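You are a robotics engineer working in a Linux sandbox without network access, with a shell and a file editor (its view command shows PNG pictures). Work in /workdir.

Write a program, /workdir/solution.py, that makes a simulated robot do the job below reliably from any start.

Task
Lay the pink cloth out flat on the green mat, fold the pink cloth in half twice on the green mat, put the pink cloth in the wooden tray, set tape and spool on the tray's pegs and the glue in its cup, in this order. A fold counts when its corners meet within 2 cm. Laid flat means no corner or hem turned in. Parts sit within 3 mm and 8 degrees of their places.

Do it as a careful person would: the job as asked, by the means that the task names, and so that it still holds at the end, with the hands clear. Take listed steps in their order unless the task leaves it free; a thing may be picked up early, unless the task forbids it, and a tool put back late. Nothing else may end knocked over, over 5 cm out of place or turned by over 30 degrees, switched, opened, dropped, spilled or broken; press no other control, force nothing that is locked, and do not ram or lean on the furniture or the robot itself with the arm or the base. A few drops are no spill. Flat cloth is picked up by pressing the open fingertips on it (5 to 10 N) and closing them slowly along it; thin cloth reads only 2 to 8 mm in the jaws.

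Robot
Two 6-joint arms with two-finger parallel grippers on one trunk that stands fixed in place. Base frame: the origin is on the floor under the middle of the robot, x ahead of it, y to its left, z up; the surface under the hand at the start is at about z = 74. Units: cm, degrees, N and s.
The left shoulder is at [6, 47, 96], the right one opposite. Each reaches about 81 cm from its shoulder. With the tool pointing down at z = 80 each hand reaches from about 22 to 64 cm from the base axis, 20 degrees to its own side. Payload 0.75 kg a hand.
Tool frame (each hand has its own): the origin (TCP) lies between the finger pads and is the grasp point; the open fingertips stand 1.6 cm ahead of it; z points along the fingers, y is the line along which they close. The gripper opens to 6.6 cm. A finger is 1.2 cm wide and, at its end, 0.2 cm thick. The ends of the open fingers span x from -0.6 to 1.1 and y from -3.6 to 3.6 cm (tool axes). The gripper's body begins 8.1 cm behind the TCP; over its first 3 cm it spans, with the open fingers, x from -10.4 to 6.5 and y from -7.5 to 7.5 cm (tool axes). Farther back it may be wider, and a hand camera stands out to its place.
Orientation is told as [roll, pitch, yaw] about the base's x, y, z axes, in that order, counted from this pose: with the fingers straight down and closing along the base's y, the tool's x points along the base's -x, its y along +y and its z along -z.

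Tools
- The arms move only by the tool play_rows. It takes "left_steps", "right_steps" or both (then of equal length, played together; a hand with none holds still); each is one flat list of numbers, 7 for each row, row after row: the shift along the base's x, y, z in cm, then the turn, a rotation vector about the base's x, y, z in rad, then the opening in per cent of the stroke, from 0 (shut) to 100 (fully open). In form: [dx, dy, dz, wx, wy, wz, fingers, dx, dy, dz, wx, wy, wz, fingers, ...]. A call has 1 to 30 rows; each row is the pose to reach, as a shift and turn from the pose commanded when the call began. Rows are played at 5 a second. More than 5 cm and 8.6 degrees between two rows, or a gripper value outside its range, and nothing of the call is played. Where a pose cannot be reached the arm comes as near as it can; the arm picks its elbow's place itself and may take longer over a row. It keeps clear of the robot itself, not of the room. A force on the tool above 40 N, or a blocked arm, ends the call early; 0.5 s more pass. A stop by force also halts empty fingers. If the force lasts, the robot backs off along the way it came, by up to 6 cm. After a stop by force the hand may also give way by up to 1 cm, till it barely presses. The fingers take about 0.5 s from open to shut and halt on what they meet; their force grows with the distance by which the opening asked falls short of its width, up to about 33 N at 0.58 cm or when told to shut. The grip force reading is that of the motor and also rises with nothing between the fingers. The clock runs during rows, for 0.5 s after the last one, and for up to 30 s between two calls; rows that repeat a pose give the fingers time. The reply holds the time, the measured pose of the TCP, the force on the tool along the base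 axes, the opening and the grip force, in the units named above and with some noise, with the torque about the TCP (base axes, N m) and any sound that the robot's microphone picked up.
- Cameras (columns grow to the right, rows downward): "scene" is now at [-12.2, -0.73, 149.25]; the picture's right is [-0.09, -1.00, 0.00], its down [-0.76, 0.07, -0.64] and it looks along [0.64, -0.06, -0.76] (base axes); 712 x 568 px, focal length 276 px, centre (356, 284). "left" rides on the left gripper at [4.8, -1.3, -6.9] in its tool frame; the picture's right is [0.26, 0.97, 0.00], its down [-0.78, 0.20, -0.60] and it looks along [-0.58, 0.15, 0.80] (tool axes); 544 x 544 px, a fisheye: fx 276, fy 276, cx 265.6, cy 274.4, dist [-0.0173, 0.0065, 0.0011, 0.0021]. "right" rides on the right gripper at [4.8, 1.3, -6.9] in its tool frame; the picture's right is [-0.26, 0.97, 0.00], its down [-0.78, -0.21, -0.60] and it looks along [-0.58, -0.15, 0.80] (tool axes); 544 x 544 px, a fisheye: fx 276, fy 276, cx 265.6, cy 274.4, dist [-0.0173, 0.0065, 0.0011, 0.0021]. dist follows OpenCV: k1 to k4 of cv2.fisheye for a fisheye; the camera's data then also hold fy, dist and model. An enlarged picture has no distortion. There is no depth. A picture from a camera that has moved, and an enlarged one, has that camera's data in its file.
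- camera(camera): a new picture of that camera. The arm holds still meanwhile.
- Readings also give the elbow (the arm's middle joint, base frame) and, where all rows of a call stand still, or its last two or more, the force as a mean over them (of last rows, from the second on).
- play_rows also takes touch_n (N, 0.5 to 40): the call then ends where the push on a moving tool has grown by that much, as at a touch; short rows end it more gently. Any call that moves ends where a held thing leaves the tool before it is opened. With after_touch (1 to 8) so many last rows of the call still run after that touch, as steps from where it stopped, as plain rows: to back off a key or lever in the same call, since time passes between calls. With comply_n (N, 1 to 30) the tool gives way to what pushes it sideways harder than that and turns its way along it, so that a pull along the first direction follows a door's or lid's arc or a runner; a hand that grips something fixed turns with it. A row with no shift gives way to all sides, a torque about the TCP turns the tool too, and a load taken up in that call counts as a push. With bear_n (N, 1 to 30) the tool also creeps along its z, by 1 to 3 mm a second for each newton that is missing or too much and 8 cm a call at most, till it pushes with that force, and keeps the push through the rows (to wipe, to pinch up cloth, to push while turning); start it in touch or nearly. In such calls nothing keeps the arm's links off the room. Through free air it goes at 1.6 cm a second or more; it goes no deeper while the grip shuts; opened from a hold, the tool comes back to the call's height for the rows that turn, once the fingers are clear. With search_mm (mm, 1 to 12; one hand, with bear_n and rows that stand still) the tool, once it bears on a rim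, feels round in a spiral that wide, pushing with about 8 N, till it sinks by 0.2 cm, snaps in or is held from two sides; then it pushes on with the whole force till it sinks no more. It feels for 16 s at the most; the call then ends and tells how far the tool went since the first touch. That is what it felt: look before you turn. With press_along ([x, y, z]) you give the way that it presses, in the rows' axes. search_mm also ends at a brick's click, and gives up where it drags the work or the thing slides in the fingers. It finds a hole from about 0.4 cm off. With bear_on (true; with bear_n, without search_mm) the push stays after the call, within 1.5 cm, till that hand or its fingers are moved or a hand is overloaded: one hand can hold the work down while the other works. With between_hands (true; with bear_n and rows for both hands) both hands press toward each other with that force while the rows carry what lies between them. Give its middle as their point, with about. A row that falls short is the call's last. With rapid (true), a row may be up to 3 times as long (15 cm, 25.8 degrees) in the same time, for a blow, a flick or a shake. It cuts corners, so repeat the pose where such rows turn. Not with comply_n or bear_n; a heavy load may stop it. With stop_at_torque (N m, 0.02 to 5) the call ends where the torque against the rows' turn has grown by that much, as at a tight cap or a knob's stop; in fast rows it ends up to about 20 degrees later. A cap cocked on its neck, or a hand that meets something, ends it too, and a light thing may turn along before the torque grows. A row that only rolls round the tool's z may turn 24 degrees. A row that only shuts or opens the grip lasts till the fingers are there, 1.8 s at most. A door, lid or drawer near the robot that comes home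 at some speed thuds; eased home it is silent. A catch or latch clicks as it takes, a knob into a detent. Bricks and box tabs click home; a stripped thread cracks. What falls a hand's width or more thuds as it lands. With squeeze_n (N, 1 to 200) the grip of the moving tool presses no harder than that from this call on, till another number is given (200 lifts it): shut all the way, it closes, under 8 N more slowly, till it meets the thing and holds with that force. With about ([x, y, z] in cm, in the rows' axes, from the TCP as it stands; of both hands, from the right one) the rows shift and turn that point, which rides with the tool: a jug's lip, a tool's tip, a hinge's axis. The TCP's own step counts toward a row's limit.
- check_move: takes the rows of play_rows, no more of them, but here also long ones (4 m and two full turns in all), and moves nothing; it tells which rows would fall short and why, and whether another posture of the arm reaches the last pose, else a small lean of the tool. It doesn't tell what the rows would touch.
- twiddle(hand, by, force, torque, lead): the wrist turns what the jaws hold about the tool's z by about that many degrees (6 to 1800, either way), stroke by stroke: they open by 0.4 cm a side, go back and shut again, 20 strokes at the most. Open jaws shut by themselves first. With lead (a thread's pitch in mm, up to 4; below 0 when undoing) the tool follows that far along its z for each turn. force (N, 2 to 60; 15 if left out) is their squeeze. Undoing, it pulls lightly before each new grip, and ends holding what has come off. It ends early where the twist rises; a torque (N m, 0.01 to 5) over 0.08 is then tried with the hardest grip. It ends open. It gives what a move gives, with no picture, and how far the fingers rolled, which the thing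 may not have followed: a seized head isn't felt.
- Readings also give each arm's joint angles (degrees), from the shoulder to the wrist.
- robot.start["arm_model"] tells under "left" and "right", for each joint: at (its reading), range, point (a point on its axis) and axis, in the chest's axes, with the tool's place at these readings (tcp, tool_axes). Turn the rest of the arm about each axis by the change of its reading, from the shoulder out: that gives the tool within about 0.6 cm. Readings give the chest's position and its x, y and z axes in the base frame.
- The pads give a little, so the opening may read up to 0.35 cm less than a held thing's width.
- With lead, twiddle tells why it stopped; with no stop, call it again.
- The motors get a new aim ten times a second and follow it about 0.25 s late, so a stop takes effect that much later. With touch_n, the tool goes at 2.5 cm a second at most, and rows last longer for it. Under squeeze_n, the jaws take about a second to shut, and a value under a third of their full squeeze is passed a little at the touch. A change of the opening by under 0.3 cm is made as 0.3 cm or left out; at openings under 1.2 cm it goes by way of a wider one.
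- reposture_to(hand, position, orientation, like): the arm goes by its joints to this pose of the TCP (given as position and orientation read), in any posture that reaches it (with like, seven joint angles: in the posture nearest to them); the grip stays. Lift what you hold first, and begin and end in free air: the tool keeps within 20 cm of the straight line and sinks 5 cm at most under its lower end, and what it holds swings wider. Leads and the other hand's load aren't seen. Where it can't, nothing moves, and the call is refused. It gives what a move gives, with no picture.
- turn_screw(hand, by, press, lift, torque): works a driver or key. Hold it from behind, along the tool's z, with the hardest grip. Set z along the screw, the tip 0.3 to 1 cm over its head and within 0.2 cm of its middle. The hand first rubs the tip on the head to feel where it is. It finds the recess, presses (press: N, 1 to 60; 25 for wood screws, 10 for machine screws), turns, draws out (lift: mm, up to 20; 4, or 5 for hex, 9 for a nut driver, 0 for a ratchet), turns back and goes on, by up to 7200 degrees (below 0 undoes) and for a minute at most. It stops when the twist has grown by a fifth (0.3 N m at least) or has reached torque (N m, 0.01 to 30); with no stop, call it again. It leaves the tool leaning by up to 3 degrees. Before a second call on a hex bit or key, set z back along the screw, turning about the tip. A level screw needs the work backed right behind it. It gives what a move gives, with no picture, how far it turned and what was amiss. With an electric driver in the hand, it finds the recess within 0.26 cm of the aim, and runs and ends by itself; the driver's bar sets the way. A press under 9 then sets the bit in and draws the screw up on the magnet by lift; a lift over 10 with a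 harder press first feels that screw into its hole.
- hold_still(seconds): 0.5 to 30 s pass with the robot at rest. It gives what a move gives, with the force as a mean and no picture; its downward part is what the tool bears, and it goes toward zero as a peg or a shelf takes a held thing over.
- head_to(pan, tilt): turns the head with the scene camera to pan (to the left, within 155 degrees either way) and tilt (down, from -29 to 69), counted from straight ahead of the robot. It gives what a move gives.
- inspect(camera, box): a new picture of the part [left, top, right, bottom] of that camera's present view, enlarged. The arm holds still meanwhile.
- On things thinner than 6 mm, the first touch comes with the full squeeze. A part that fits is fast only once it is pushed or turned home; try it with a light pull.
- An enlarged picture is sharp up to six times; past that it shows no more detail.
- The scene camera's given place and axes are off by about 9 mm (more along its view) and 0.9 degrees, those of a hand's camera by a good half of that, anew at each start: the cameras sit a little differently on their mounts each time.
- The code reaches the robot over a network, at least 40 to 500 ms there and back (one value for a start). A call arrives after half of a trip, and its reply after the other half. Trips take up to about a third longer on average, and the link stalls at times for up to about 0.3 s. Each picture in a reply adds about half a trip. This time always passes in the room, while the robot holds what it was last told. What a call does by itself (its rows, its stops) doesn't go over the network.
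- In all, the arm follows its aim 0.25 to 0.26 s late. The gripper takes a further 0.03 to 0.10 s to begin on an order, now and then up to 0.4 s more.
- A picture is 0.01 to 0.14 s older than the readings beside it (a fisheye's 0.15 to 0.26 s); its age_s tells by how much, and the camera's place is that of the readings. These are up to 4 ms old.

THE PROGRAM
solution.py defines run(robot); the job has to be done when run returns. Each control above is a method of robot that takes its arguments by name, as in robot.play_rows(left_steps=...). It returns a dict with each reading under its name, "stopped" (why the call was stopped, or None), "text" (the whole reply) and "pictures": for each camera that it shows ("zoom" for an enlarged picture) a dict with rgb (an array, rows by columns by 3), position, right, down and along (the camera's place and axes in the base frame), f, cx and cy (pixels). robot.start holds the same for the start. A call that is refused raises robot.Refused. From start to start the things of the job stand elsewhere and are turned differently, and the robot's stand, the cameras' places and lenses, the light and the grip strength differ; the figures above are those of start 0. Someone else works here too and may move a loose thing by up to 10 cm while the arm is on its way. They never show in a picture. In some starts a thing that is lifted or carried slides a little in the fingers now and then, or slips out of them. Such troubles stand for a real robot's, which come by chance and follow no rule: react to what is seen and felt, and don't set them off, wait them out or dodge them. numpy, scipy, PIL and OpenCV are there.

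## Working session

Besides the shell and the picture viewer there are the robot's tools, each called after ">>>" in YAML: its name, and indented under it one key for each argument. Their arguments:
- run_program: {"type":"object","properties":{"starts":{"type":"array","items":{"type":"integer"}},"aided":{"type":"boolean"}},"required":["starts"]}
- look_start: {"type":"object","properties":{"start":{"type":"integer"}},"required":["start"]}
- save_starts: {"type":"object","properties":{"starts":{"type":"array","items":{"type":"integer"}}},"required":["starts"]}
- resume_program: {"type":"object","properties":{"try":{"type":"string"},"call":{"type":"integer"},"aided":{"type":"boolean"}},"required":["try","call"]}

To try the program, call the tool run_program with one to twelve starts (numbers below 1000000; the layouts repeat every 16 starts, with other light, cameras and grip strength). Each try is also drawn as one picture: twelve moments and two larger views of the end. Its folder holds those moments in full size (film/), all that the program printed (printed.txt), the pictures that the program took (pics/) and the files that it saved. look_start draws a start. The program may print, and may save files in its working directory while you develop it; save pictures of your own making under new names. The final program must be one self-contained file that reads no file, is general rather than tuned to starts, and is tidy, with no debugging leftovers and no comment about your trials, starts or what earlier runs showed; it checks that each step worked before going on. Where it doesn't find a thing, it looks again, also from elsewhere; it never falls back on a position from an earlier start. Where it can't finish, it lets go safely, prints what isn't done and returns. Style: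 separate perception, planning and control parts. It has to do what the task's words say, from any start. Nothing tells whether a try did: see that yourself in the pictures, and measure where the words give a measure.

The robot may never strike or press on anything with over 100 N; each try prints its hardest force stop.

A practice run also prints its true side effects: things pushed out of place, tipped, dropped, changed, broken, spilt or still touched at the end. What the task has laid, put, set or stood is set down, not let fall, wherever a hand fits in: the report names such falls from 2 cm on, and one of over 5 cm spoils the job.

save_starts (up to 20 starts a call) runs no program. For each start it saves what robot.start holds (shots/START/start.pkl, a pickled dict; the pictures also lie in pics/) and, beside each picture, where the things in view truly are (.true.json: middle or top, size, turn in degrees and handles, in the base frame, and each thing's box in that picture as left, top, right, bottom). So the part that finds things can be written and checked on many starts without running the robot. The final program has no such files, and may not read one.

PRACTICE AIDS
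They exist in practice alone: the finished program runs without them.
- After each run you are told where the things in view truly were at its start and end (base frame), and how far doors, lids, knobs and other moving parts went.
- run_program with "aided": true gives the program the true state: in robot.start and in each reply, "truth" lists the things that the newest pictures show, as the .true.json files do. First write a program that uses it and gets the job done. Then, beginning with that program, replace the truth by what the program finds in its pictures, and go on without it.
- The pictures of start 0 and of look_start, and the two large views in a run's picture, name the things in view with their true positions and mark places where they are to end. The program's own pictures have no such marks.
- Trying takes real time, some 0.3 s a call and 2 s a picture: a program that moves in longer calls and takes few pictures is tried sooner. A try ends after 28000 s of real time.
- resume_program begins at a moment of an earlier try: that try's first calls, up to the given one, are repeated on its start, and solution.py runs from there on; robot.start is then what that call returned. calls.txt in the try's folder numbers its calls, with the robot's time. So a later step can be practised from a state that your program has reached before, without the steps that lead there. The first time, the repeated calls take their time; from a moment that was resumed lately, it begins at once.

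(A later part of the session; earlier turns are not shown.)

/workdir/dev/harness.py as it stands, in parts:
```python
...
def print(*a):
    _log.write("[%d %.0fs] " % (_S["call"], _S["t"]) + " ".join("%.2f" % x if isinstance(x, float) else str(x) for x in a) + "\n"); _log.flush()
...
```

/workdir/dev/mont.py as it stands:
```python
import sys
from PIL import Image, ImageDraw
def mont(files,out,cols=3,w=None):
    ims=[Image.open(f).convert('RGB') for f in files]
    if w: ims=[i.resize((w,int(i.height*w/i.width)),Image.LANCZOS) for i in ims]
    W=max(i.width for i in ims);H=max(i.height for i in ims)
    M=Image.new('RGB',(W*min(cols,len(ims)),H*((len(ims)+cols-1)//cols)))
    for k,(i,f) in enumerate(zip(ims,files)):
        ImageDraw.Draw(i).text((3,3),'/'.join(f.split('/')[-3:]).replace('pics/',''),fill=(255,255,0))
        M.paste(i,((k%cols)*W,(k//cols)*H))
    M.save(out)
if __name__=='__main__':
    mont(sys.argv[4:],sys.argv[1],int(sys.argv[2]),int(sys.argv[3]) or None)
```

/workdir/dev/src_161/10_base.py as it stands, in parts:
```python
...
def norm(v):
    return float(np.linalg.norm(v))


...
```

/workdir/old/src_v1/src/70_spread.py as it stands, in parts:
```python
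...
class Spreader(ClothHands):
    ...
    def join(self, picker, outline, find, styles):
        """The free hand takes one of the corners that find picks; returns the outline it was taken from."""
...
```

```bash
cd /workdir; cat > /tmp/an.py <<'E'
import glob,re,numpy as np
rows=[]
for f in sorted(glob.glob('runs/161_start*/log.txt')):
    L=open(f).read().split('\n'); last={}
    for i,l in enumerate(L):
        m=re.search(r"gathered \[(.*?)\] \(([\d.]+), ([\d.]+), ([\d.]+)\)",l)
        if m:
            sides=re.findall(r"'(\w)'",m.group(1)); g=tuple(map(float,m.groups()[1:])); pend=[(s,g) for s in sides]
        m=re.search(r"mouth (\S+) aside (\S+) depth (\S+) shadow (\S+)",l)
        if m and pend:
            s,g=pend.pop(0); rows.append((f[14:16],s,g,float(m.group(4)),float(m.group(3))))
import collections
d=collections.defaultdict(list)
for r in rows: d[r[2]].append(r[3])
for g,v in sorted(d.items()):
    v=np.array(v); print(g,len(v),'flat(<=0.1): %d'%(v<=0.1).sum(),'<0.2: %d'%(v<0.2).sum(),'median %.2f'%np.median(v))
E
python3 /tmp/an.py; for s in 16 23 28 31 18 21; do echo == $s; awk '/STAGE take_open/{p=1} p{print} /layers depth|folding:/{p=0}' runs/161_start$s/log.txt | grep -v "look d\|STAGE" | sed -E 's/array//g; s/ +/ /g' | cut -c1-130; done
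```

```text
(1.7, 8.0, 0.8) 7 flat(<=0.1): 1 <0.2: 1 median 0.56
(2.2, 6.0, 1.8) 30 flat(<=0.1): 0 <0.2: 0 median 0.66
(2.2, 6.0, 2.4) 34 flat(<=0.1): 0 <0.2: 2 median 0.56
(2.2, 8.0, 0.8) 5 flat(<=0.1): 1 <0.2: 1 median 0.24
(2.2, 8.0, 1.2) 5 flat(<=0.1): 1 <0.2: 1 median 0.54
(2.2, 8.0, 1.8) 54 flat(<=0.1): 5 <0.2: 10 median 0.57
(2.2, 8.0, 2.4) 55 flat(<=0.1): 5 <0.2: 7 median 0.43
(3.5, 8.0, 2.8) 16 flat(<=0.1): 1 <0.2: 3 median 0.41
== 16
[167 358s] gathered ['l'] (3.5, 8.0, 2.8) [([ 0.34, -0.54, 0.22])]
[170 365s] mouth d035_mouth.jpg aside 0.3 depth -0.2 shadow 0.78
[172 370s] slid [('l', -39, ([-0.28, 0.16, 0.4 ]))]
[173 370s] bite left d036_bite.jpg cover 1.0 tail 5.2 true tail 5.0 out 1.3 z 0.0 tipz 0.40 want 2.00
[175 372s] bite left d037_bite.jpg cover 1.1 tail 3.9 true tail 3.9 out 0.8 z 0.0 tipz 0.60 want 2.00
[178 377s] take [('left', 'B-45/-2', ([35.67, 2.4 ]), -93, 0, 0.3)] -> True [0.15, 0.0]
[180 379s] layers depth 0.78
[190 403s] gathered ['l'] (3.5, 8.0, 2.8) [([ 0.38, -0.67, 0.2 ])]
[193 410s] mouth d040_mouth.jpg aside -0.9 depth 0.0 shadow 0.51
[195 416s] slid [('l', -34, ([-0.01, -0.04, 0.51]))]
[196 416s] bite left d041_bite.jpg cover 0.1 tail 5.7 true tail 4.7 out 1.5 z 0.0 tipz 0.51 want 2.00
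[198 418s] bite left d042_bite.jpg cover 0.5 tail 3.5 true tail 3.4 out 0.8 z 0.0 tipz 0.46 want 2.00
[201 422s] take [('left', 'B-45/0', ([35.52, 1.84]), -90, 0, 0.3)] -> True [0.15, 6.22]
[203 424s] layers depth 0.65
[213 448s] gathered ['l'] (3.5, 8.0, 2.8) [([ 0.02, -0.73, 0.22])]
[216 455s] mouth d045_mouth.jpg aside -0.3 depth -0.1 shadow 0.52
[218 460s] slid [('l', -26, ([-0.04, -0.05, 0.58]))]
[219 460s] bite left d046_bite.jpg cover 0.5 tail 5.2 true tail 4.0 out 1.4 z 0.0 tipz 0.59 want 2.00
[221 462s] bite left d047_bite.jpg cover 0.3 tail 2.7 true tail 2.7 out 0.4 z 1.2 tipz 0.41 want 2.00
[224 466s] take [('left', 'B-36/4', ([32.19, 0.71]), -85, 0, 0.6)] -> True [0.18, 6.22]
[226 468s] layers depth -3.18
== 23
[228 498s] gathered ['l'] (3.5, 8.0, 2.8) [([ 0.56, -0.72, 0.14])]
[231 505s] mouth d044_mouth.jpg aside 0.7 depth 0.2 shadow 0.41
[233 510s] slid [('l', -43, ([ 0.19, -0. , 0.63]))]
[234 510s] bite left d045_bite.jpg cover 0.5 tail 6.8 true tail 5.8 out -0.4 z 0.7 tipz 0.63 want 2.00
[236 513s] bite left d046_bite.jpg cover 0.1 tail 1.5 true tail 2.0 out -0.9 z 0.9 tipz 0.27 want 2.00
[239 517s] take [('left', 'B-45/-4', ([36.26, 3.06]), -95, 0, 0.3)] -> True [0.16, 0.0]
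[241 518s] layers depth 0.67
[251 542s] gathered ['l'] (3.5, 8.0, 2.8) [([ 0.19, -0.87, 0.1 ])]
[254 548s] mouth d049_mouth.jpg aside -0.9 depth 0.1 shadow 0.40
[256 553s] slid [('l', -36, ([-0.13, 0.05, 0.46]))]
[257 553s] bite left d050_bite.jpg cover 0.6 tail 5.6 true tail 4.7 out 0.4 z 1.2 tipz 0.46 want 2.00
[259 556s] bite left d051_bite.jpg cover 1.7 tail 0.9 true tail 1.6 out -0.1 z 1.8 tipz 0.45 want 2.00
[261 558s] take [('left', 'B-45/0', ([36.5 , 1.62]), -91, 0, 0.5)] -> True [0.21, 6.21]
[263 560s] layers depth -3.57
== 28
[173 408s] gathered ['l'] (3.5, 8.0, 2.8) [([ 0.19, -0.99, 0.17])]
[176 415s] mouth d036_mouth.jpg aside -0.0 depth 0.5 shadow 0.20
[178 420s] slid [('l', -40, ([-0.34, 0.24, 0.31]))]
[179 420s] bite left d037_bite.jpg cover 1.0 tail 5.6 true tail 5.0 out 1.9 z 0.0 tipz 0.31 want 2.00
[181 423s] bite left d038_bite.jpg cover 1.0 tail 3.6 true tail 3.2 out 1.6 z 0.6 tipz 0.59 want 2.00
[184 428s] take [('left', 'B-45/-3', ([36.06, 2.58]), -94, 0, 0.4)] -> True [0.12, 0.0]
[186 430s] layers depth 1.35
[196 456s] gathered ['l'] (3.5, 8.0, 2.8) [([ 0.32, -0.75, 0.21])]
[199 463s] mouth d041_mouth.jpg aside 0.5 depth 0.5 shadow 0.59
[201 468s] slid [('l', -32, ([-0.14, -0.08, 0.54]))]
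[202 468s] bite left d042_bite.jpg cover 1.1 tail 6.6 true tail 6.2 out 1.9 z 0.2 tipz 0.54 want 2.00
[204 471s] bite left d043_bite.jpg cover 1.1 tail 2.4 true tail 2.0 out 1.7 z 0.4 tipz 0.50 want 2.00
[206 474s] take [('left', 'B-36/2', ([34.06, 1.24]), -88, 0, 0.9)] -> True [0.15, 6.23]
[208 476s] layers depth -3.31
[399 931s] gathered ['l'] (3.5, 8.0, 2.8) [([ 0.33, -0.7 , 0.18])]
[402 938s] mouth d091_mouth.jpg aside 0.4 depth 0.5 shadow 0.25
[404 944s] slid [('l', -44, ([-0.05, 0.07, 0.37]))]
[405 944s] bite left d092_bite.jpg cover 0.1 tail 1.3 true tail 5.3 out 0.2 z 0.1 tipz 0.37 want 2.00
[407 946s] bite left d093_bite.jpg cover 0.9 tail 3.0 true tail 2.5 out 1.2 z 0.5 tipz 0.59 want 2.00
[410 955s] take [('left', 'B-45/-6', ([36.39, 3.2 ]), -96, 0, 0.4)] -> True [0.22, 0.0]
[412 957s] layers depth 0.91
[422 983s] gathered ['l'] (3.5, 8.0, 2.8) [([ 0.01, -0.21, 0.17])]
[425 990s] mouth d096_mouth.jpg aside -0.1 depth 0.3 shadow 0.51
[427 996s] slid [('l', -42, ([-0.06, -0. , 0.36]))]
[428 996s] bite left d097_bite.jpg cover 0.1 tail 4.9 true tail 5.3 out 1.3 z 0.9 tipz 0.36 want 2.00
[430 998s] bite left d098_bite.jpg cover 0.8 tail 2.1 true tail 3.8 out 0.6 z 0.4 tipz 0.62 want 2.00
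[432 1002s] take [('left', 'B-45/-4', ([37.55, 2.57]), -94, 0, 1.5)] -> True [0.19, 6.2]
[434 1003s] layers depth -2.03
[444 1029s] gathered ['l'] (3.5, 8.0, 2.8) [([ 0.24, -0.84, 0.18])]
[447 1036s] mouth d101_mouth.jpg aside 0.1 depth 0.4 shadow 0.46
[448 1039s] STOP stopped in row 8 (left hand): the force on the tool changed by as much as was asked; the commanded pose now lies 
[451 1044s] slid [('l', -35, ([0.27, 0.12, 0.82]))]
[452 1044s] bite left d102_bite.jpg cover 0.1 tail 6.0 true tail 5.7 out 1.4 z 0.6 tipz 0.83 want 2.00
[454 1047s] bite left d103_bite.jpg cover 0.1 tail 3.2 true tail 3.3 out 0.8 z 0.9 tipz 0.36 want 2.00
[457 1052s] take [('left', 'B-45/0', ([35. , 1.91]), -90, 0, 2.3)] -> True [0.15, 6.2]
[459 1054s] layers depth -3.52
== 31
[279 634s] gathered ['l'] (3.5, 8.0, 2.8) [([ 0.66, -0.24, 0.21])]
[282 641s] mouth d062_mouth.jpg aside -0.5 depth -0.1 shadow 0.16
[284 647s] slid [('l', -42, ([-0.04, 0.13, 0.44]))]
[285 647s] bite left d063_bite.jpg cover 0.1 tail 5.1 true tail 3.9 out 1.8 z 0.4 tipz 0.44 want 2.00
[287 650s] bite left d064_bite.jpg cover 0.1 tail 0.6 true tail 3.2 out 0.8 z 0.0 tipz 0.52 want 2.00
[290 655s] take [('left', 'B-45/-5', ([35.88, 2.8 ]), -95, 0, 0.5)] -> True [1.24, 0.0]
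[292 657s] layers depth 1.63
[302 683s] gathered ['l'] (3.5, 8.0, 2.8) [([ 0.01, -0.17, 0.22])]
[305 691s] mouth d067_mouth.jpg aside 0.4 depth 0.1 shadow 0.24
[307 696s] slid [('l', -36, ([0.08, 0.08, 0.49]))]
[308 696s] bite left d068_bite.jpg cover 0.3 tail 6.6 true tail 6.2 out 2.3 z 0.0 tipz 0.50 want 2.00
[310 699s] bite left d069_bite.jpg cover 0.3 tail 1.4 true tail 5.2 out 0.1 z 0.0 tipz 0.43 want 2.00
[313 704s] take [('left', 'B-45/0', ([35.52, 2.1 ]), -91, 0, 0.5)] -> True [0.16, 6.19]
[315 706s] layers depth 1.59
[332 754s] gathered ['l'] (3.5, 8.0, 2.8) [([ 0.29, -0.62, 0.22])]
[335 761s] mouth d073_mouth.jpg aside 0.8 depth -0.1 shadow 0.33
[337 766s] slid [('l', -30, ([-0.1 , 0.11, 0.55]))]
[338 766s] bite left d074_bite.jpg cover 0.5 tail 6.5 true tail 5.2 out 1.7 z 0.7 tipz 0.55 want 2.00
[340 769s] bite left d075_bite.jpg cover 0.1 tail 1.4 true tail 4.6 out 0.7 z 0.0 tipz 0.50 want 2.00
[343 774s] take [('left', 'B-36/4', ([33.67, 1.75]), -85, 0, 1.4)] -> True [0.18, 0.0]
[345 776s] layers depth -1.53
[362 820s] gathered ['l'] (3.5, 8.0, 2.8) [([ 0.54, -0.62, 0.2 ])]
[365 827s] mouth d079_mouth.jpg aside -0.0 depth 0.1 shadow 0.10
[367 833s] slid [('l', -34, ([0.08, 0.07, 0.51]))]
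[368 833s] bite left d080_bite.jpg cover 0.1 tail 7.0 true tail 6.5 out 2.6 z 0.0 tipz 0.51 want 2.00
[370 836s] bite left d081_bite.jpg cover 1.2 tail 4.0 true tail 4.1 out 1.1 z 0.8 tipz 0.40 want 2.00
[373 841s] take [('left', 'B-36/3', ([36.78, 2.36]), -87, 0, 0.9)] -> True [0.16, 0.0]
[375 843s] layers depth 0.49
== 18
[239 536s] gathered ['l'] (3.5, 8.0, 2.8) [([ 0.35, -0.57, 0.2 ])]
[242 543s] mouth d055_mouth.jpg aside 2.3 depth 0.6 shadow 0.13
[244 550s] slid [('l', -50, ([-0.2 , -0.07, 0.31]))]
[245 550s] bite left d056_bite.jpg cover 1.6 tail 7.1 true tail 6.7 out 2.6 z 0.9 tipz 0.31 want 2.00
[247 553s] bite left d057_bite.jpg cover 2.1 tail 2.5 true tail 2.4 out 1.6 z 2.1 tipz 0.44 want 2.00
[249 556s] take [('left', 'B-45/-10', ([37.29, 2.61]), -100, 0, 0.4)] -> True [0.23, 0.0]
[251 558s] layers depth -3.65
== 21
[220 457s] gathered ['l'] (3.5, 8.0, 2.8) [([ 0.37, -0.65, 0.3 ])]
[223 464s] mouth d042_mouth.jpg aside 0.3 depth -0.2 shadow 0.85
[225 468s] slid [('l', -43, ([ 0.02, -0.08, 0.58]))]
[226 468s] bite left d043_bite.jpg cover 0.4 tail 6.0 true tail 5.6 out 1.9 z 0.5 tipz 0.58 want 2.00
[228 470s] bite left d044_bite.jpg cover 1.4 tail 2.9 true tail 2.8 out 0.4 z 0.1 tipz 0.57 want 2.00
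[231 474s] take [('left', 'B-45/-5', ([36.41, 2.41]), -95, 0, 0.3)] -> True [0.22, 0.0]
[233 476s] layers depth -3.84
```

```bash
cd /workdir; R=runs/161_start; python3 dev/mont.py /tmp/m.png 8 240 ${R}16/d03[56]* ${R}16/d04[01]* ${R}16/d04[56]* ${R}23/d04[45]* ${R}23/d049* ${R}23/d050* ${R}28/d03[67]* ${R}28/d04[12]* ${R}28/d09[12]* ${R}28/d09[67]* ${R}28/d10[12]* ${R}31/d06[23]* ${R}31/d06[78]* ${R}31/d07[34]* ${R}31/d079* ${R}31/d080* ${R}18/d05[56]* ${R}21/d04[23]*
```

```text
(no output)
```

View /tmp/m.png

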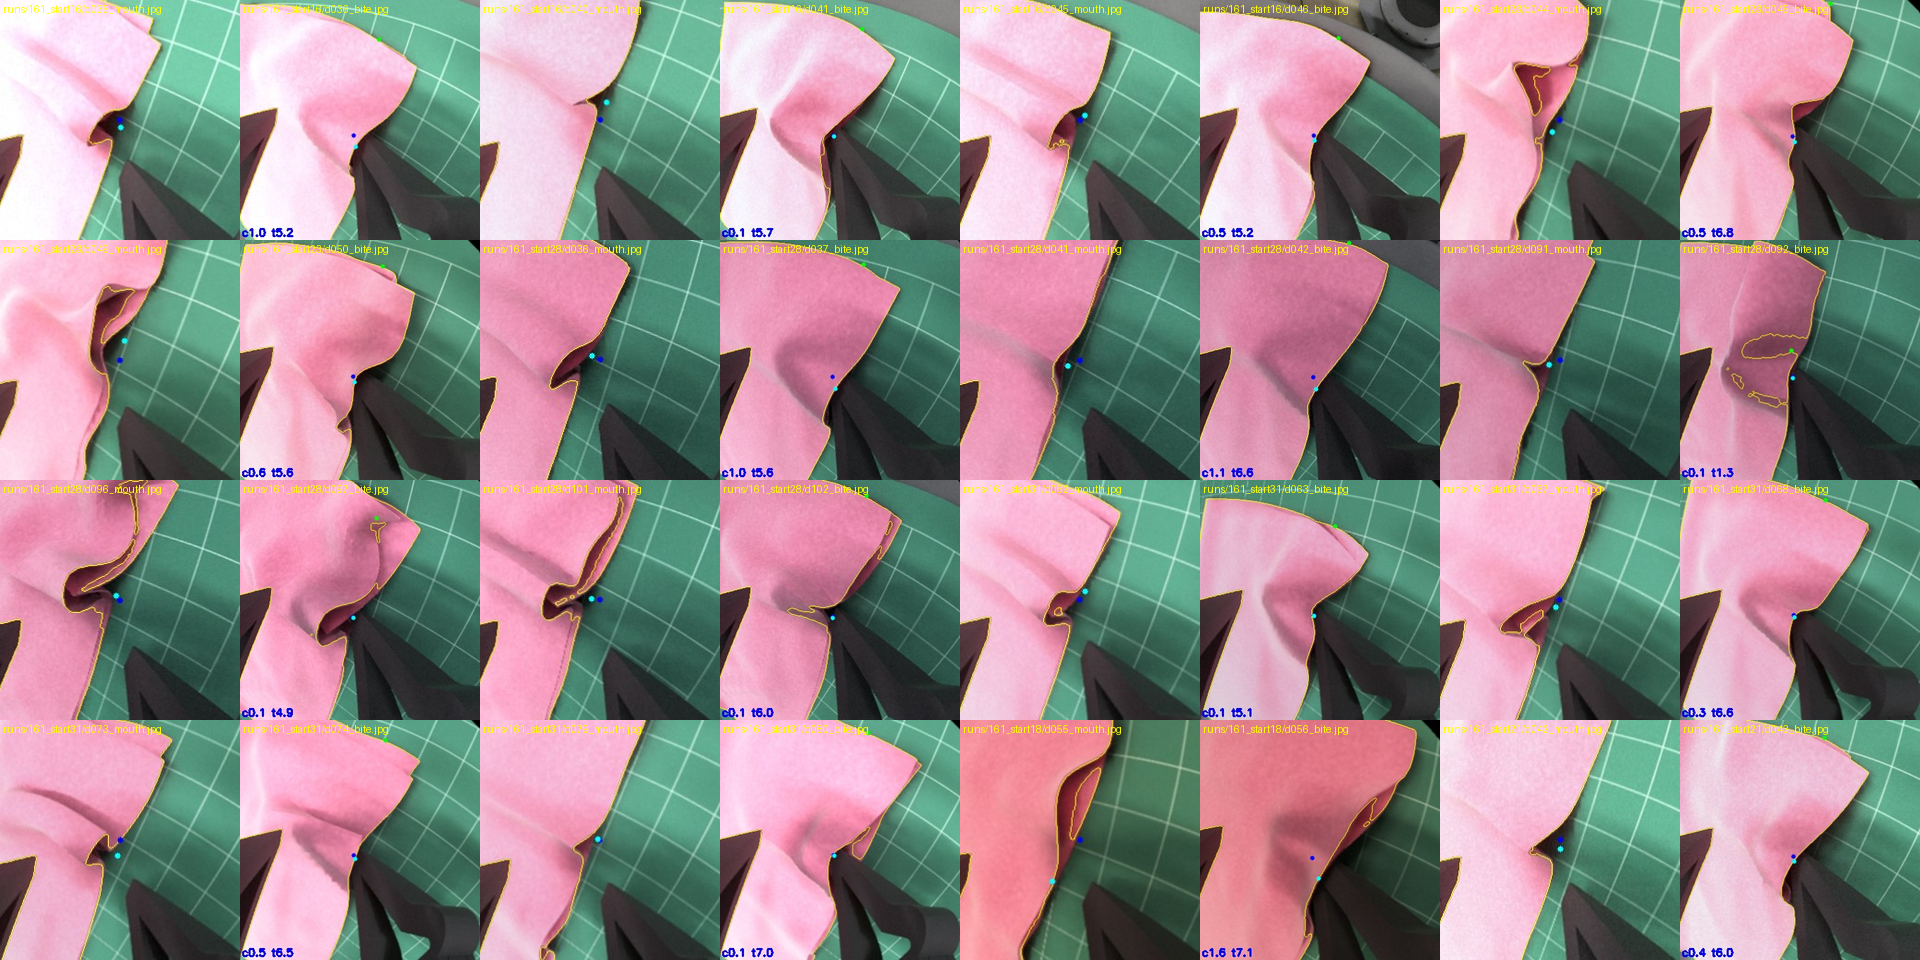

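```bash
cd /workdir; cat > /tmp/an2.py <<'E'
import glob,re,numpy as np,sys,ast
np.set_printoptions(precision=1,suppress=True,linewidth=200,sign='+')
for f in sorted(sum([glob.glob(p+'/log.txt') for p in sys.argv[1:]],[])):
    out=[]
    for l in open(f):
        m=re.search(r"folded\? (\d) flaw (\S+).*sides \[(.*?)\].*TRUE gap (\S+) far-near L \[(.*?)\] R \[(.*?)\](?: L-R \[(.*?)\])?",l)
        if m:
            v=lambda s: np.array(s.split(),float)[:2]
            out.append("  f%s flaw %s gap %s sides %s 0-1 %s 3-2 %s %s"%(m.group(1),m.group(2),m.group(4),np.array(m.group(3).split(),float),v(m.group(5)),v(m.group(6)),"up-low %s"%v(m.group(7)) if m.group(7) else ""))
        m=re.search(r"STOWED True gap (\S+) (.*)",l)
        if m:
            c=np.array(ast.literal_eval(m.group(2)))[:,:2]; c=np.c_[c[:,1],-c[:,0]]
            out.append("  TRAY (packet frame) gap %s 0-1 %s 3-2 %s up-low %s  corners %s"%(m.group(1),c[0]-c[1],c[3]-c[2],(c[0]+c[1]-c[2]-c[3])/2,c.tolist()))
    if out: print(f); print("\n".join(out))
E
python3 /tmp/an2.py 'runs/161_start*'; python3 /tmp/an2.py 'runs/1[345]*_start*' 'runs/160*' | grep -B2 TRAY | cut -c1-170 | tail -50
```

```text
runs/161_start16/log.txt
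  f1 flaw 0.54 gap 1.2 sides [+16.3 +35.3 +17.3 +35.3] 0-1 [-0.8 +0.9] 3-2 [+0.  +0.1] 
  f1 flaw 0.51 gap 1.2 sides [+35.6 +17.1 +35.5 +17. ] 0-1 [-0.9 -0.8] 3-2 [+0. +0.] 
  f1 flaw 0.47 gap 0.8 sides [+35.3 +17.4 +35.3 +17.1] 0-1 [+0.  -0.6] 3-2 [+0.3 -0.2] 
  f1 flaw 0.22 gap 1.0 sides [+35.1 +17.1 +35.  +17.2] 0-1 [+0.2 -0.2] 3-2 [+0.7 -0.3] 
  f2 flaw 0.75 gap 0.9 sides [+17.  +17.4 +16.2 +17.9] 0-1 [+0.8 -0.2] 3-2 [+0.6 -0.5] up-low [+0.  +0.2]
  f2 flaw 1.36 gap 1.9 sides [+18.5 +17.6 +15.8 +16.4] 0-1 [+0.2 +1. ] 3-2 [+0.  +0.6] up-low [+1.  -0.8]
  TRAY (packet frame) gap 1.9 0-1 [+1.  -0.2] 3-2 [+0.6 +0. ] up-low [-0.8 -1. ]  corners [[0.1, -0.6], [-0.9, -0.4], [0.1, 0.5], [0.7, 0.5]]
runs/161_start18/log.txt
  f1 flaw 0.70 gap 0.4 sides [+17.6 +35.4 +17.8 +35. ] 0-1 [-0.2 +0.3] 3-2 [+0.1 +0. ] 
  f1 flaw 0.54 gap 0.3 sides [+35.3 +17.4 +35.6 +17.3] 0-1 [-0.3 -0.1] 3-2 [+0.1 +0. ] 
  f2 flaw 1.53 gap 3.3 sides [+18.  +17.7 +18.3 +18.6] 0-1 [+1.8 -1.3] 3-2 [+0.1 +0. ] up-low [+1.2 -1.8]
  f2 flaw 3.94 gap 4.6 sides [+21.  +18.1 +17.1 +17. ] 0-1 [+1.2 +2.6] 3-2 [-0.3 +0.2] up-low [+3.7 -0.1]
  TRAY (packet frame) gap 4.6 0-1 [+2.6 -1.2] 3-2 [+0.1 +0.3] up-low [-0.1 -3.8]  corners [[1.2, -2.5], [-1.4, -1.3], [-0.0, 1.7], [0.1, 2.0]]
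runs/161_start21/log.txt
  f1 flaw 0.62 gap 1.1 sides [+16.3 +35.2 +16.6 +35.1] 0-1 [-1.1 +0.3] 3-2 [-0.6 +0.1] 
  f1 flaw 0.40 gap 1.3 sides [+35.3 +17.2 +35.5 +17.2] 0-1 [-0.4 -1.2] 3-2 [-0.1 -0.7] 
  f2 flaw 1.10 gap 1.7 sides [+16.1 +17.8 +18.2 +17.4] 0-1 [+0.4 -1.3] 3-2 [+0.1 -0.7] up-low [+0.7 -0.3]
  f2 flaw 1.17 gap 2.4 sides [+17.7 +18.1 +16.9 +15. ] 0-1 [+0.9 +0.4] 3-2 [+0.2 +0.1] up-low [+1.3 +1.4]
  TRAY (packet frame) gap 2.4 0-1 [+0.4 -0.9] 3-2 [+0.1 -0.2] up-low [+1.3 -1.2]  corners [[0.9, -1.1], [0.5, -0.2], [-0.7, 0.7], [-0.6, 0.5]]
runs/161_start23/log.txt
  f1 flaw 0.72 gap 2.2 sides [+17.6 +35.2 +17.2 +35.6] 0-1 [-1.7 -0.6] 3-2 [+2.1 +0.8] 
  f1 flaw 0.69 gap 1.9 sides [+35.3 +17.5 +35.4 +16.9] 0-1 [+0.3 -1.8] 3-2 [-0.2 +1.8] 
  f1 flaw 0.68 gap 1.9 sides [+34.9 +17.  +35.3 +17. ] 0-1 [+0.3 -1.6] 3-2 [+0.4 +0.5] 
  f2 flaw 0.66 gap 2.0 sides [+15.9 +17.8 +17.  +17.1] 0-1 [-1.2 -1.5] 3-2 [+0.7 -0.6] up-low [-0.4 -0.7]
  f2 flaw 0.58 gap 2.8 sides [+17.6 +17.7 +16.6 +16.9] 0-1 [+1.6 -1.1] 3-2 [+0.3 +0.7] up-low [+1.6 -0.6]
  TRAY (packet frame) gap 2.8 0-1 [-1.1 -1.6] 3-2 [+0.7 -0.3] up-low [-0.6 -1.6]  corners [[-0.9, -1.6], [0.2, -0.0], [-0.1, 1.0], [0.6, 0.7]]
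runs/161_start28/log.txt
  f1 flaw 0.86 gap 1.0 sides [+17.4 +35.3 +18.  +35. ] 0-1 [-0.2 +0.1] 3-2 [-0.2 +1. ] 
  f1 flaw 0.31 gap 0.9 sides [+35.3 +17.2 +35.1 +17.3] 0-1 [-0.2 -0.2] 3-2 [-0.9 -0.1] 
  f1 flaw 0.85 gap 0.7 sides [+36.  +17.3 +35.3 +17.3] 0-1 [-0.1 -0.3] 3-2 [-0.6 -0.3] 
  f2 flaw 6.12 gap 9.5 sides [+14.5 +17.6 +20.7 +23.2] 0-1 [-0.3 -1.3] 3-2 [-0.5 +0.1] up-low [+5.7 -6.8]
  f1 flaw 0.67 gap 0.9 sides [+17.8 +35.1 +17.4 +35. ] 0-1 [-0.5 +0.7] 3-2 [+0.1 +0.5] 
  f1 flaw 0.40 gap 0.8 sides [+35.2 +17.4 +35.5 +17.2] 0-1 [-0.7 -0.3] 3-2 [-0.4 +0.1] 
  f1 flaw 0.38 gap 2.1 sides [+34.5 +16.9 +35.5 +17.3] 0-1 [+0.  +2.1] 3-2 [+0.6 -0.6] 
  f1 flaw 1.17 gap 1.5 sides [+33.  +17.4 +35.7 +17.4] 0-1 [-0.4 +0.8] 3-2 [+1.2 -0.8] 
  f2 flaw 28.87 gap 17.3 sides [+13.1 +25.8 +22.8 +46. ] 0-1 [+3.8 -0.6] 3-2 [+1.1 +1.5] up-low [-2.7 -9.9]
runs/161_start31/log.txt
  f1 flaw 0.29 gap 1.0 sides [+17.4 +35.3 +17.2 +35.3] 0-1 [-0.1 +0.6] 3-2 [+0.2 +0.5] 
  f1 flaw 0.71 gap 1.0 sides [+35.4 +17.2 +35.8 +17. ] 0-1 [-0.6 -0.1] 3-2 [-0.4 +0.3] 
  f1 flaw 1.02 gap 1.2 sides [+34.9 +17.4 +36.1 +17.3] 0-1 [-0.2 -0.3] 3-2 [-0.2 +0.2] 
  f1 flaw 0.81 gap 1.1 sides [+35.  +17.5 +35.9 +17.1] 0-1 [-0.1 -0.1] 3-2 [-0.3 +0.1] 
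  f1 flaw 1.28 gap 1.0 sides [+32.8 +17.5 +35.2 +17.3] 0-1 [-0.2 -0.2] 3-2 [-0.3 +0.1] 
  f1 flaw 0.80 gap 1.0 sides [+34.5 +17.4 +35.9 +17.2] 0-1 [+0.1 -0.3] 3-2 [-0.2 +0.1] 
  f1 flaw 0.82 gap 1.0 sides [+33.6 +17.6 +35.3 +17.3] 0-1 [-0.1 -0.3] 3-2 [-0.2 +0.1] 
  f1 flaw 0.50 gap 2.0 sides [+34.8 +17.5 +35.6 +16.4] 0-1 [+0.5 +0.7] 3-2 [+1.2 -0.7] 
  f2 flaw 0.63 gap 1.3 sides [+17.1 +17.7 +17.5 +17.5] 0-1 [-0.8 +0.3] 3-2 [+1.  -0.6] up-low [-0.2 +0. ]
  TRAY (packet frame) gap 1.6 0-1 [-1.2 +1. ] 3-2 [+0.7 -0.5] up-low [-0.1 -0.2]  corners [[-0.7, 0.4], [0.5, -0.6], [-0.3, 0.4], [0.4, -0.1]]
--
  f1 flaw 0.63 gap 2.4 sides [+35.7 +17.2 +35.5 +17.4] 0-1 [-0.6 -0.3] 3-2 [+0.4 +2.2] 
  f2 flaw 0.85 gap 1.8 sides [+15.9 +17.3 +16.4 +17.8] 0-1 [+1.2 -1. ] 3-2 [+1.6 +0.6] up-low [+0.4 +0.3]
  TRAY (packet frame) gap 2.5 0-1 [+1.2 -0.6] 3-2 [+1.9 +0.9] up-low [-0.8 -0.7]  corners [[0.2, -0.6], [-1.0, -0.0], [-0.6, -0.1], [1.3, 0.8]]
--
  f1 flaw 0.61 gap 0.7 sides [+35.1 +17.3 +35.7 +17.1] 0-1 [+0.6 +0.3] 3-2 [+0.2 +0.7] 
  f2 flaw 0.51 gap 2.8 sides [+16.7 +17.5 +16.7 +17.3] 0-1 [-1.1 -1.1] 3-2 [+0.4 +0.2] up-low [+0.8 -1.2]
  TRAY (packet frame) gap 7.8 0-1 [-2.  -0.4] 3-2 [+0.3 +0.3] up-low [-2.6 -6.5]  corners [[-2.3, -3.4], [-0.3, -3.0], [1.2, 3.1], [1.5, 3.4]]
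```

```bash
cd /workdir; R=runs/161_start; python3 dev/mont.py /tmp/m.png 4 480 $(for s in 16 21 23 18; do ls $R$s/d*_zoom.jpg | tail -1; ls $R$s/d*_stowed*.jpg; done)
```

```text
(no output)
```

View /tmp/m.png

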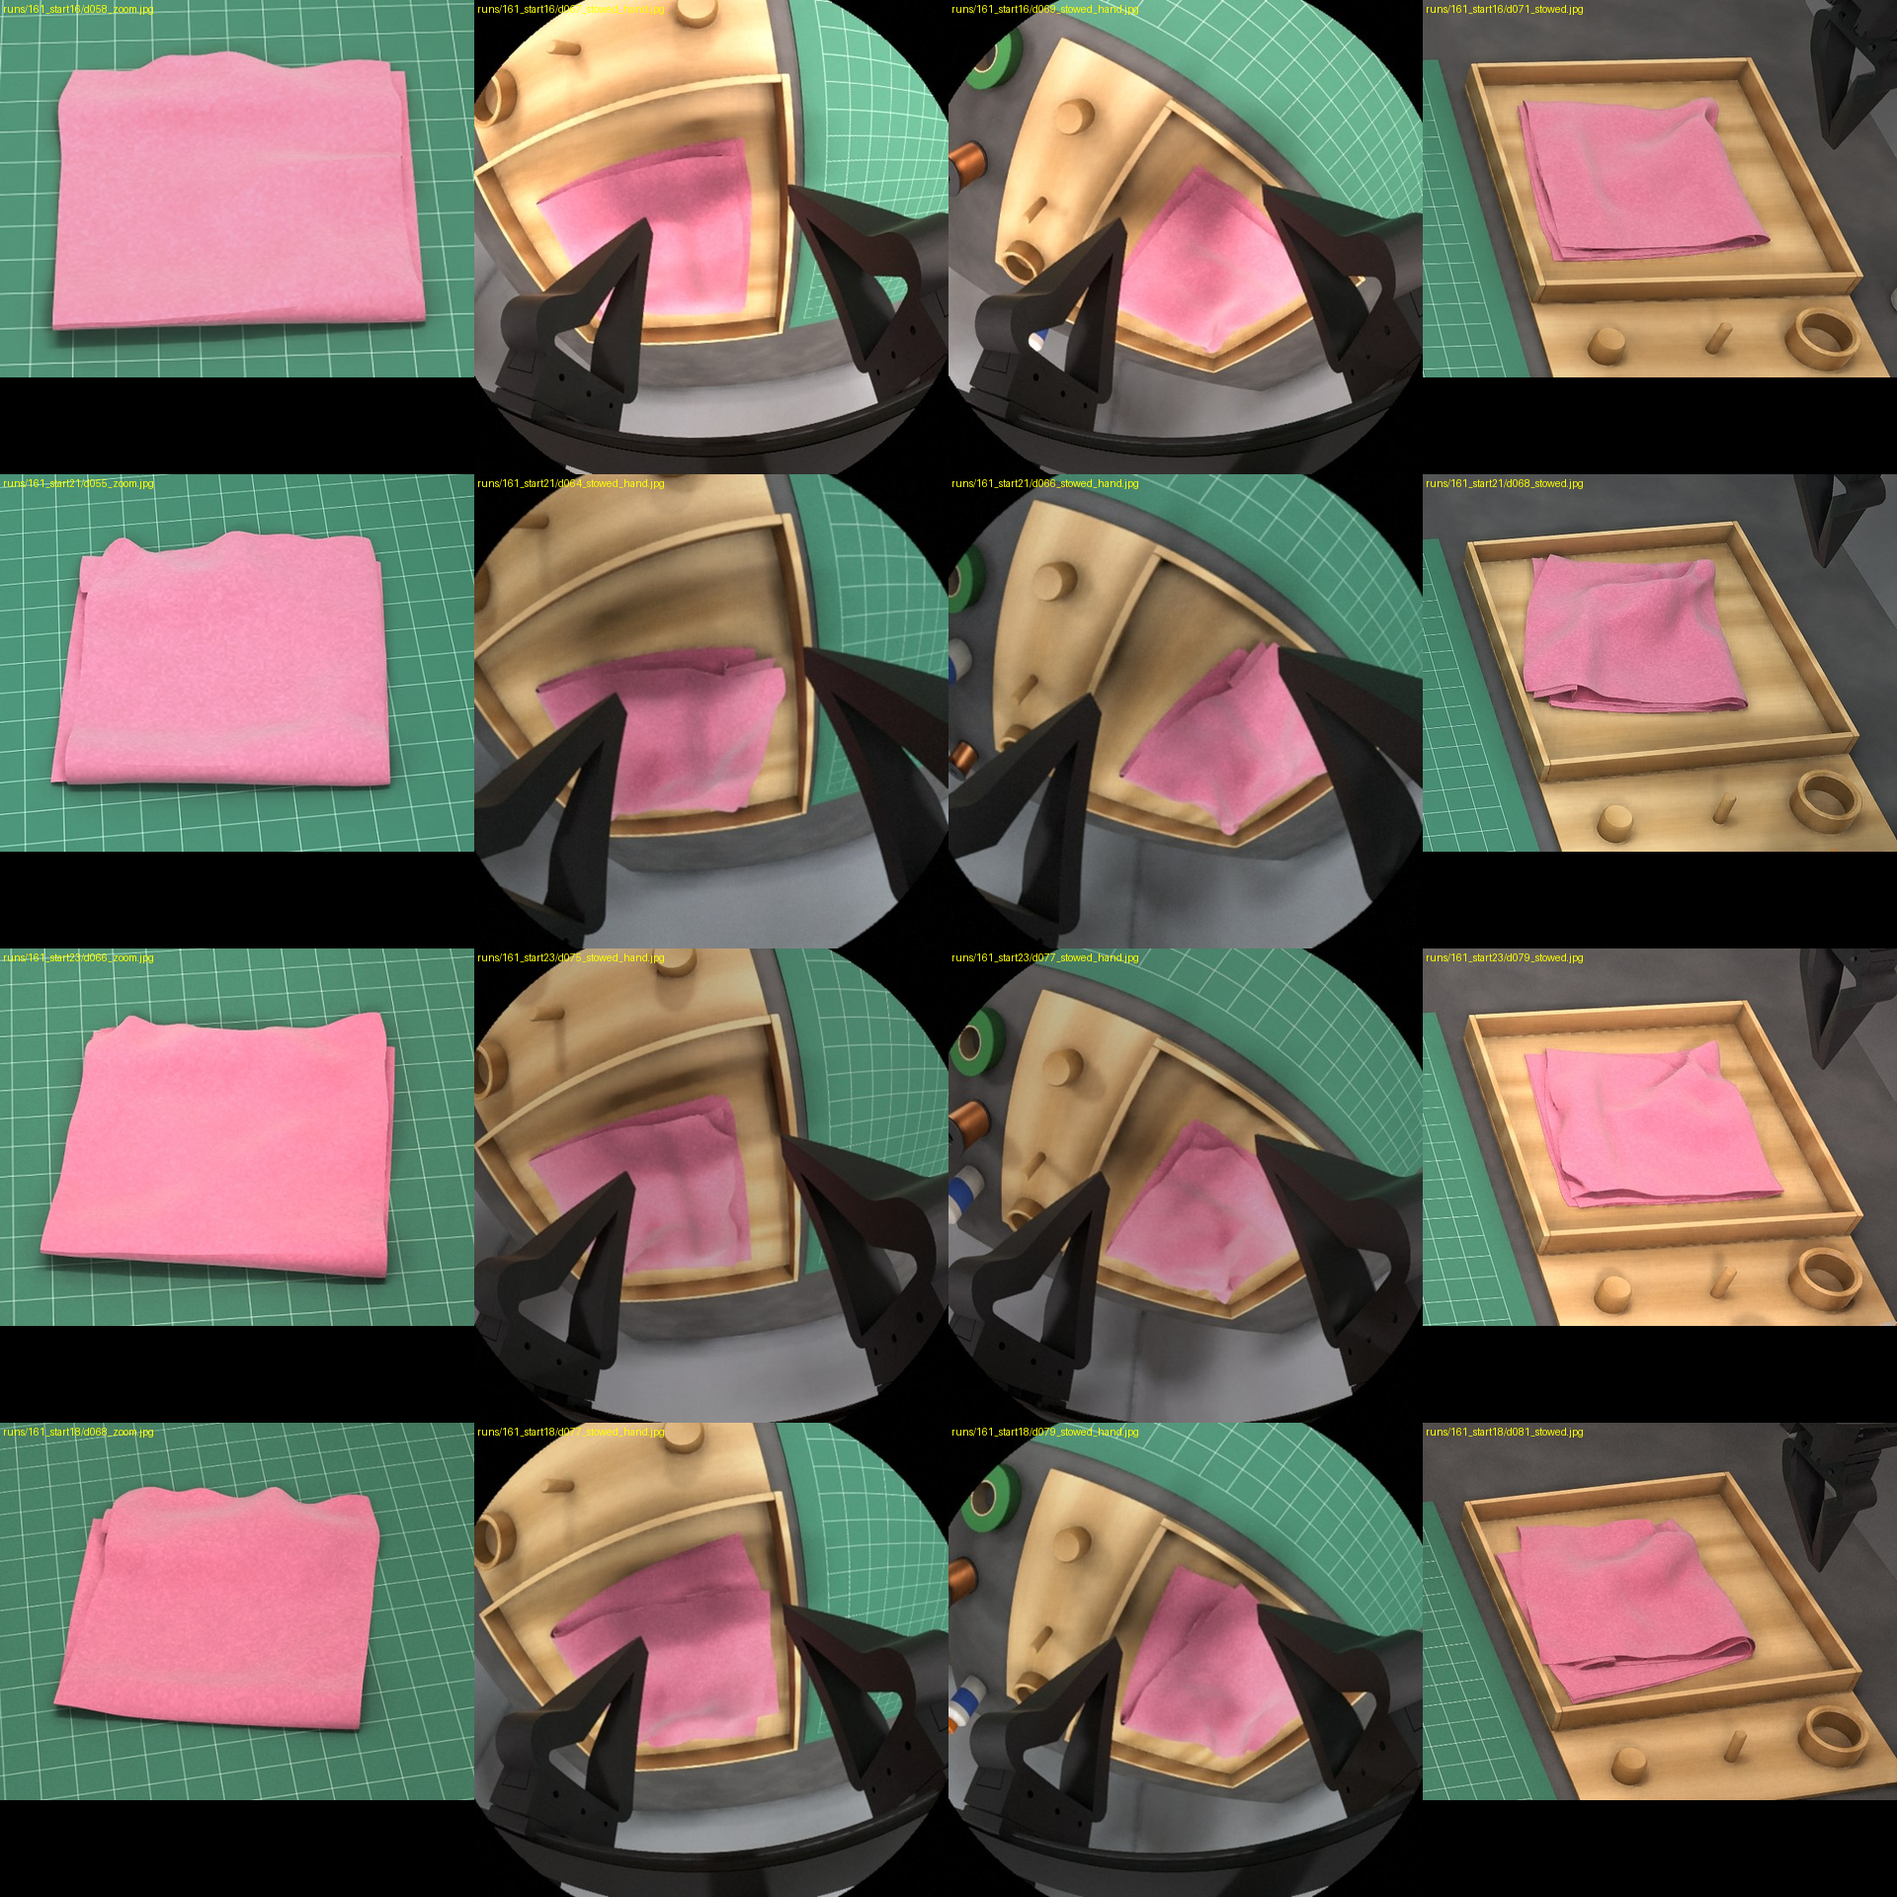

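```bash
cd /workdir; cat > /tmp/an3.py <<'E'
import glob,re,numpy as np
np.set_printoptions(precision=1,suppress=True,linewidth=200,sign='+')
pics=[]
for f in sorted(glob.glob('runs/161_start*/log.txt')):
    st=None
    for l in open(f):
        m=re.search(r"STAGE (\w+)",l)
        if m: st=m.group(1)
        m=re.search(r"\[\d+ (\d+)s\]\s+IRON (\w+) (\S+) (\S+) (\d) from tips \[(.*?)\] moved \[(.*?)\] pressed \[(.*?)\]",l)
        if m and st=="lay_from_end":
            a,b,c=(np.array(m.group(k).split(),float) for k in (6,7,8))
            if a[2]>0.6 or np.linalg.norm(b)>0.6:
                print(f[14:16],m.group(1),m.group(2)[0],m.group(5),a,'->',a+b,'pressed',c,m.group(3)); 
                if (a+b)[2]>0.9: pics+= [f[:-7]+m.group(3),f[:-7]+m.group(4)]
open('/tmp/pics.txt','w').write(' '.join(dict.fromkeys(pics)))
E
python3 /tmp/an3.py; python3 dev/mont.py /tmp/m.png 2 900 $(cat /tmp/pics.txt | cut -d' ' -f1-16)
```

```text
17 369 l 2 [+3.2 +1.3 +0.8] -> [+3.2 +1.3 +0.8] pressed [+1.2 +1.7 +0.3] d019_uniron.jpg
17 369 r 1 [+1.6 +1.1 +2. ] -> [+1.6 +1.1 +2. ] pressed [+1.5 -1.3 +2. ] d019_uniron.jpg
17 770 l 3 [-0.3 +0.1 +1.2] -> [+0.6 +1.7 +2.6] pressed [+1.5 +1.6 +0.5] d048_uniron.jpg
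18 427 l 1 [+2.2 +1.7 +1.4] -> [+2.3 +1.9 +1.3] pressed [+1.6 +1.4 +0.5] d036_uniron.jpg
19 712 l 1 [+1.5 +0.2 +1.7] -> [+1.5 +0.2 +1.7] pressed [+1.5 +1.6 +2.2] d040_uniron.jpg
19 785 l 2 [+2.4 +1.2 +1.9] -> [+3.1 +2.6 +0. ] pressed [+1.5 +1.5 +2.1] d050_uniron.jpg
22 345 l 3 [+2.6 -3.6 +1.8] -> [+2.5 -3.5 +2. ] pressed [+1.6 +1.4 +2. ] d021_uniron.jpg
22 532 l 3 [+4.8 +2.8 +1.1] -> [+5.1 +2.8 +0.7] pressed [+1.1 +1.5 +1.3] d046_uniron.jpg
22 683 l 3 [-0.6 +0.2 +1.1] -> [-0.6 +0.3 +1.2] pressed [+1.2 +1.3 +2.1] d066_uniron.jpg
22 814 r 1 [+1.7 -2.3 +0.8] -> [+1.7 -2.3 +0.8] pressed [+1.4 -1.6 +1.8] d082_uniron.jpg
23 398 l 1 [+0.7 +2.4 +1.2] -> [+0.6 +2.4 +1.2] pressed [+1.4 +1.4 +2.1] d025_uniron.jpg
25 588 l 3 [+1.4 +1.2 +1.8] -> [+1.  +0.7 +1.1] pressed [+1.6 +1.4 +0.5] d029_uniron.jpg
25 588 r 0 [+4.7 -2.  +1.3] -> [+4.7 -2.  +1.3] pressed [+1.2 -1.5 +1.7] d029_uniron.jpg
25 668 l 3 [+2.  +0.3 +1.1] -> [+2.  +0.3 +1.1] pressed [+1.8 +1.5 +0.7] d039_uniron.jpg
25 752 l 2 [+2.3 +0.7 +1.1] -> [+2.3 +0.7 +1.1] pressed [+1.6 +1.4 +0.3] d049_uniron.jpg
25 837 l 3 [+1.4 +1.  +1.7] -> [+0.9 +0.6 +1.2] pressed [+1.3 +1.5 +0.5] d059_uniron.jpg
26 256 l 1 [+1.2 +2.1 +1.2] -> [+1.2 +2.1 +1.1] pressed [+1.6 +1.6 +1.5] d017_uniron.jpg
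26 324 r 3 [+2.9 -1.2 +1.6] -> [+2.9 -1.2 +1.6] pressed [+1.1 -1.5 +1.3] d027_uniron.jpg
26 397 l 1 [+2.3 +0.1 +1. ] -> [+2.3 +0.1 +1. ] pressed [+1.4 +1.4 +0.9] d037_uniron.jpg
26 513 l 2 [-3.4 +2.2 +1.5] -> [-3.  +2.5 +0.8] pressed [+1.4 +1.4 +1.2] d052_uniron.jpg
28 810 r 2 [+1.9 -0.7 +0.9] -> [+1.9 -0.7 +0.9] pressed [+1.1 -1.6 +0.3] d072_uniron.jpg
31 359 r 1 [+3.1 -1.1 +2.2] -> [+3.1 -1.1 +2.2] pressed [+1.2 -1.6 +1.3] d023_uniron.jpg
31 525 r 1 [+1.4 -1.6 +2. ] -> [+1.4 -1.6 +2. ] pressed [+1.4 -1.4 +1.1] d043_uniron.jpg
```

View /tmp/m.png

```text
read_image /tmp/m.png failed: ret.returncode=1, ret.stderr=b'convert: the picture is 1800x5736 pixels; each side may be at most 4096\n'
```

```bash
cd /workdir; R=runs/161_start; python3 dev/mont.py /tmp/m.png 3 640 ${R}17/d020* ${R}17/d048* ${R}17/d049* ${R}19/d041* ${R}22/d067* ${R}23/d026* ${R}25/d039* ${R}25/d040* ${R}25/d050* ${R}26/d018* ${R}31/d024* ${R}18/d037*
```

```text
(no output)
```

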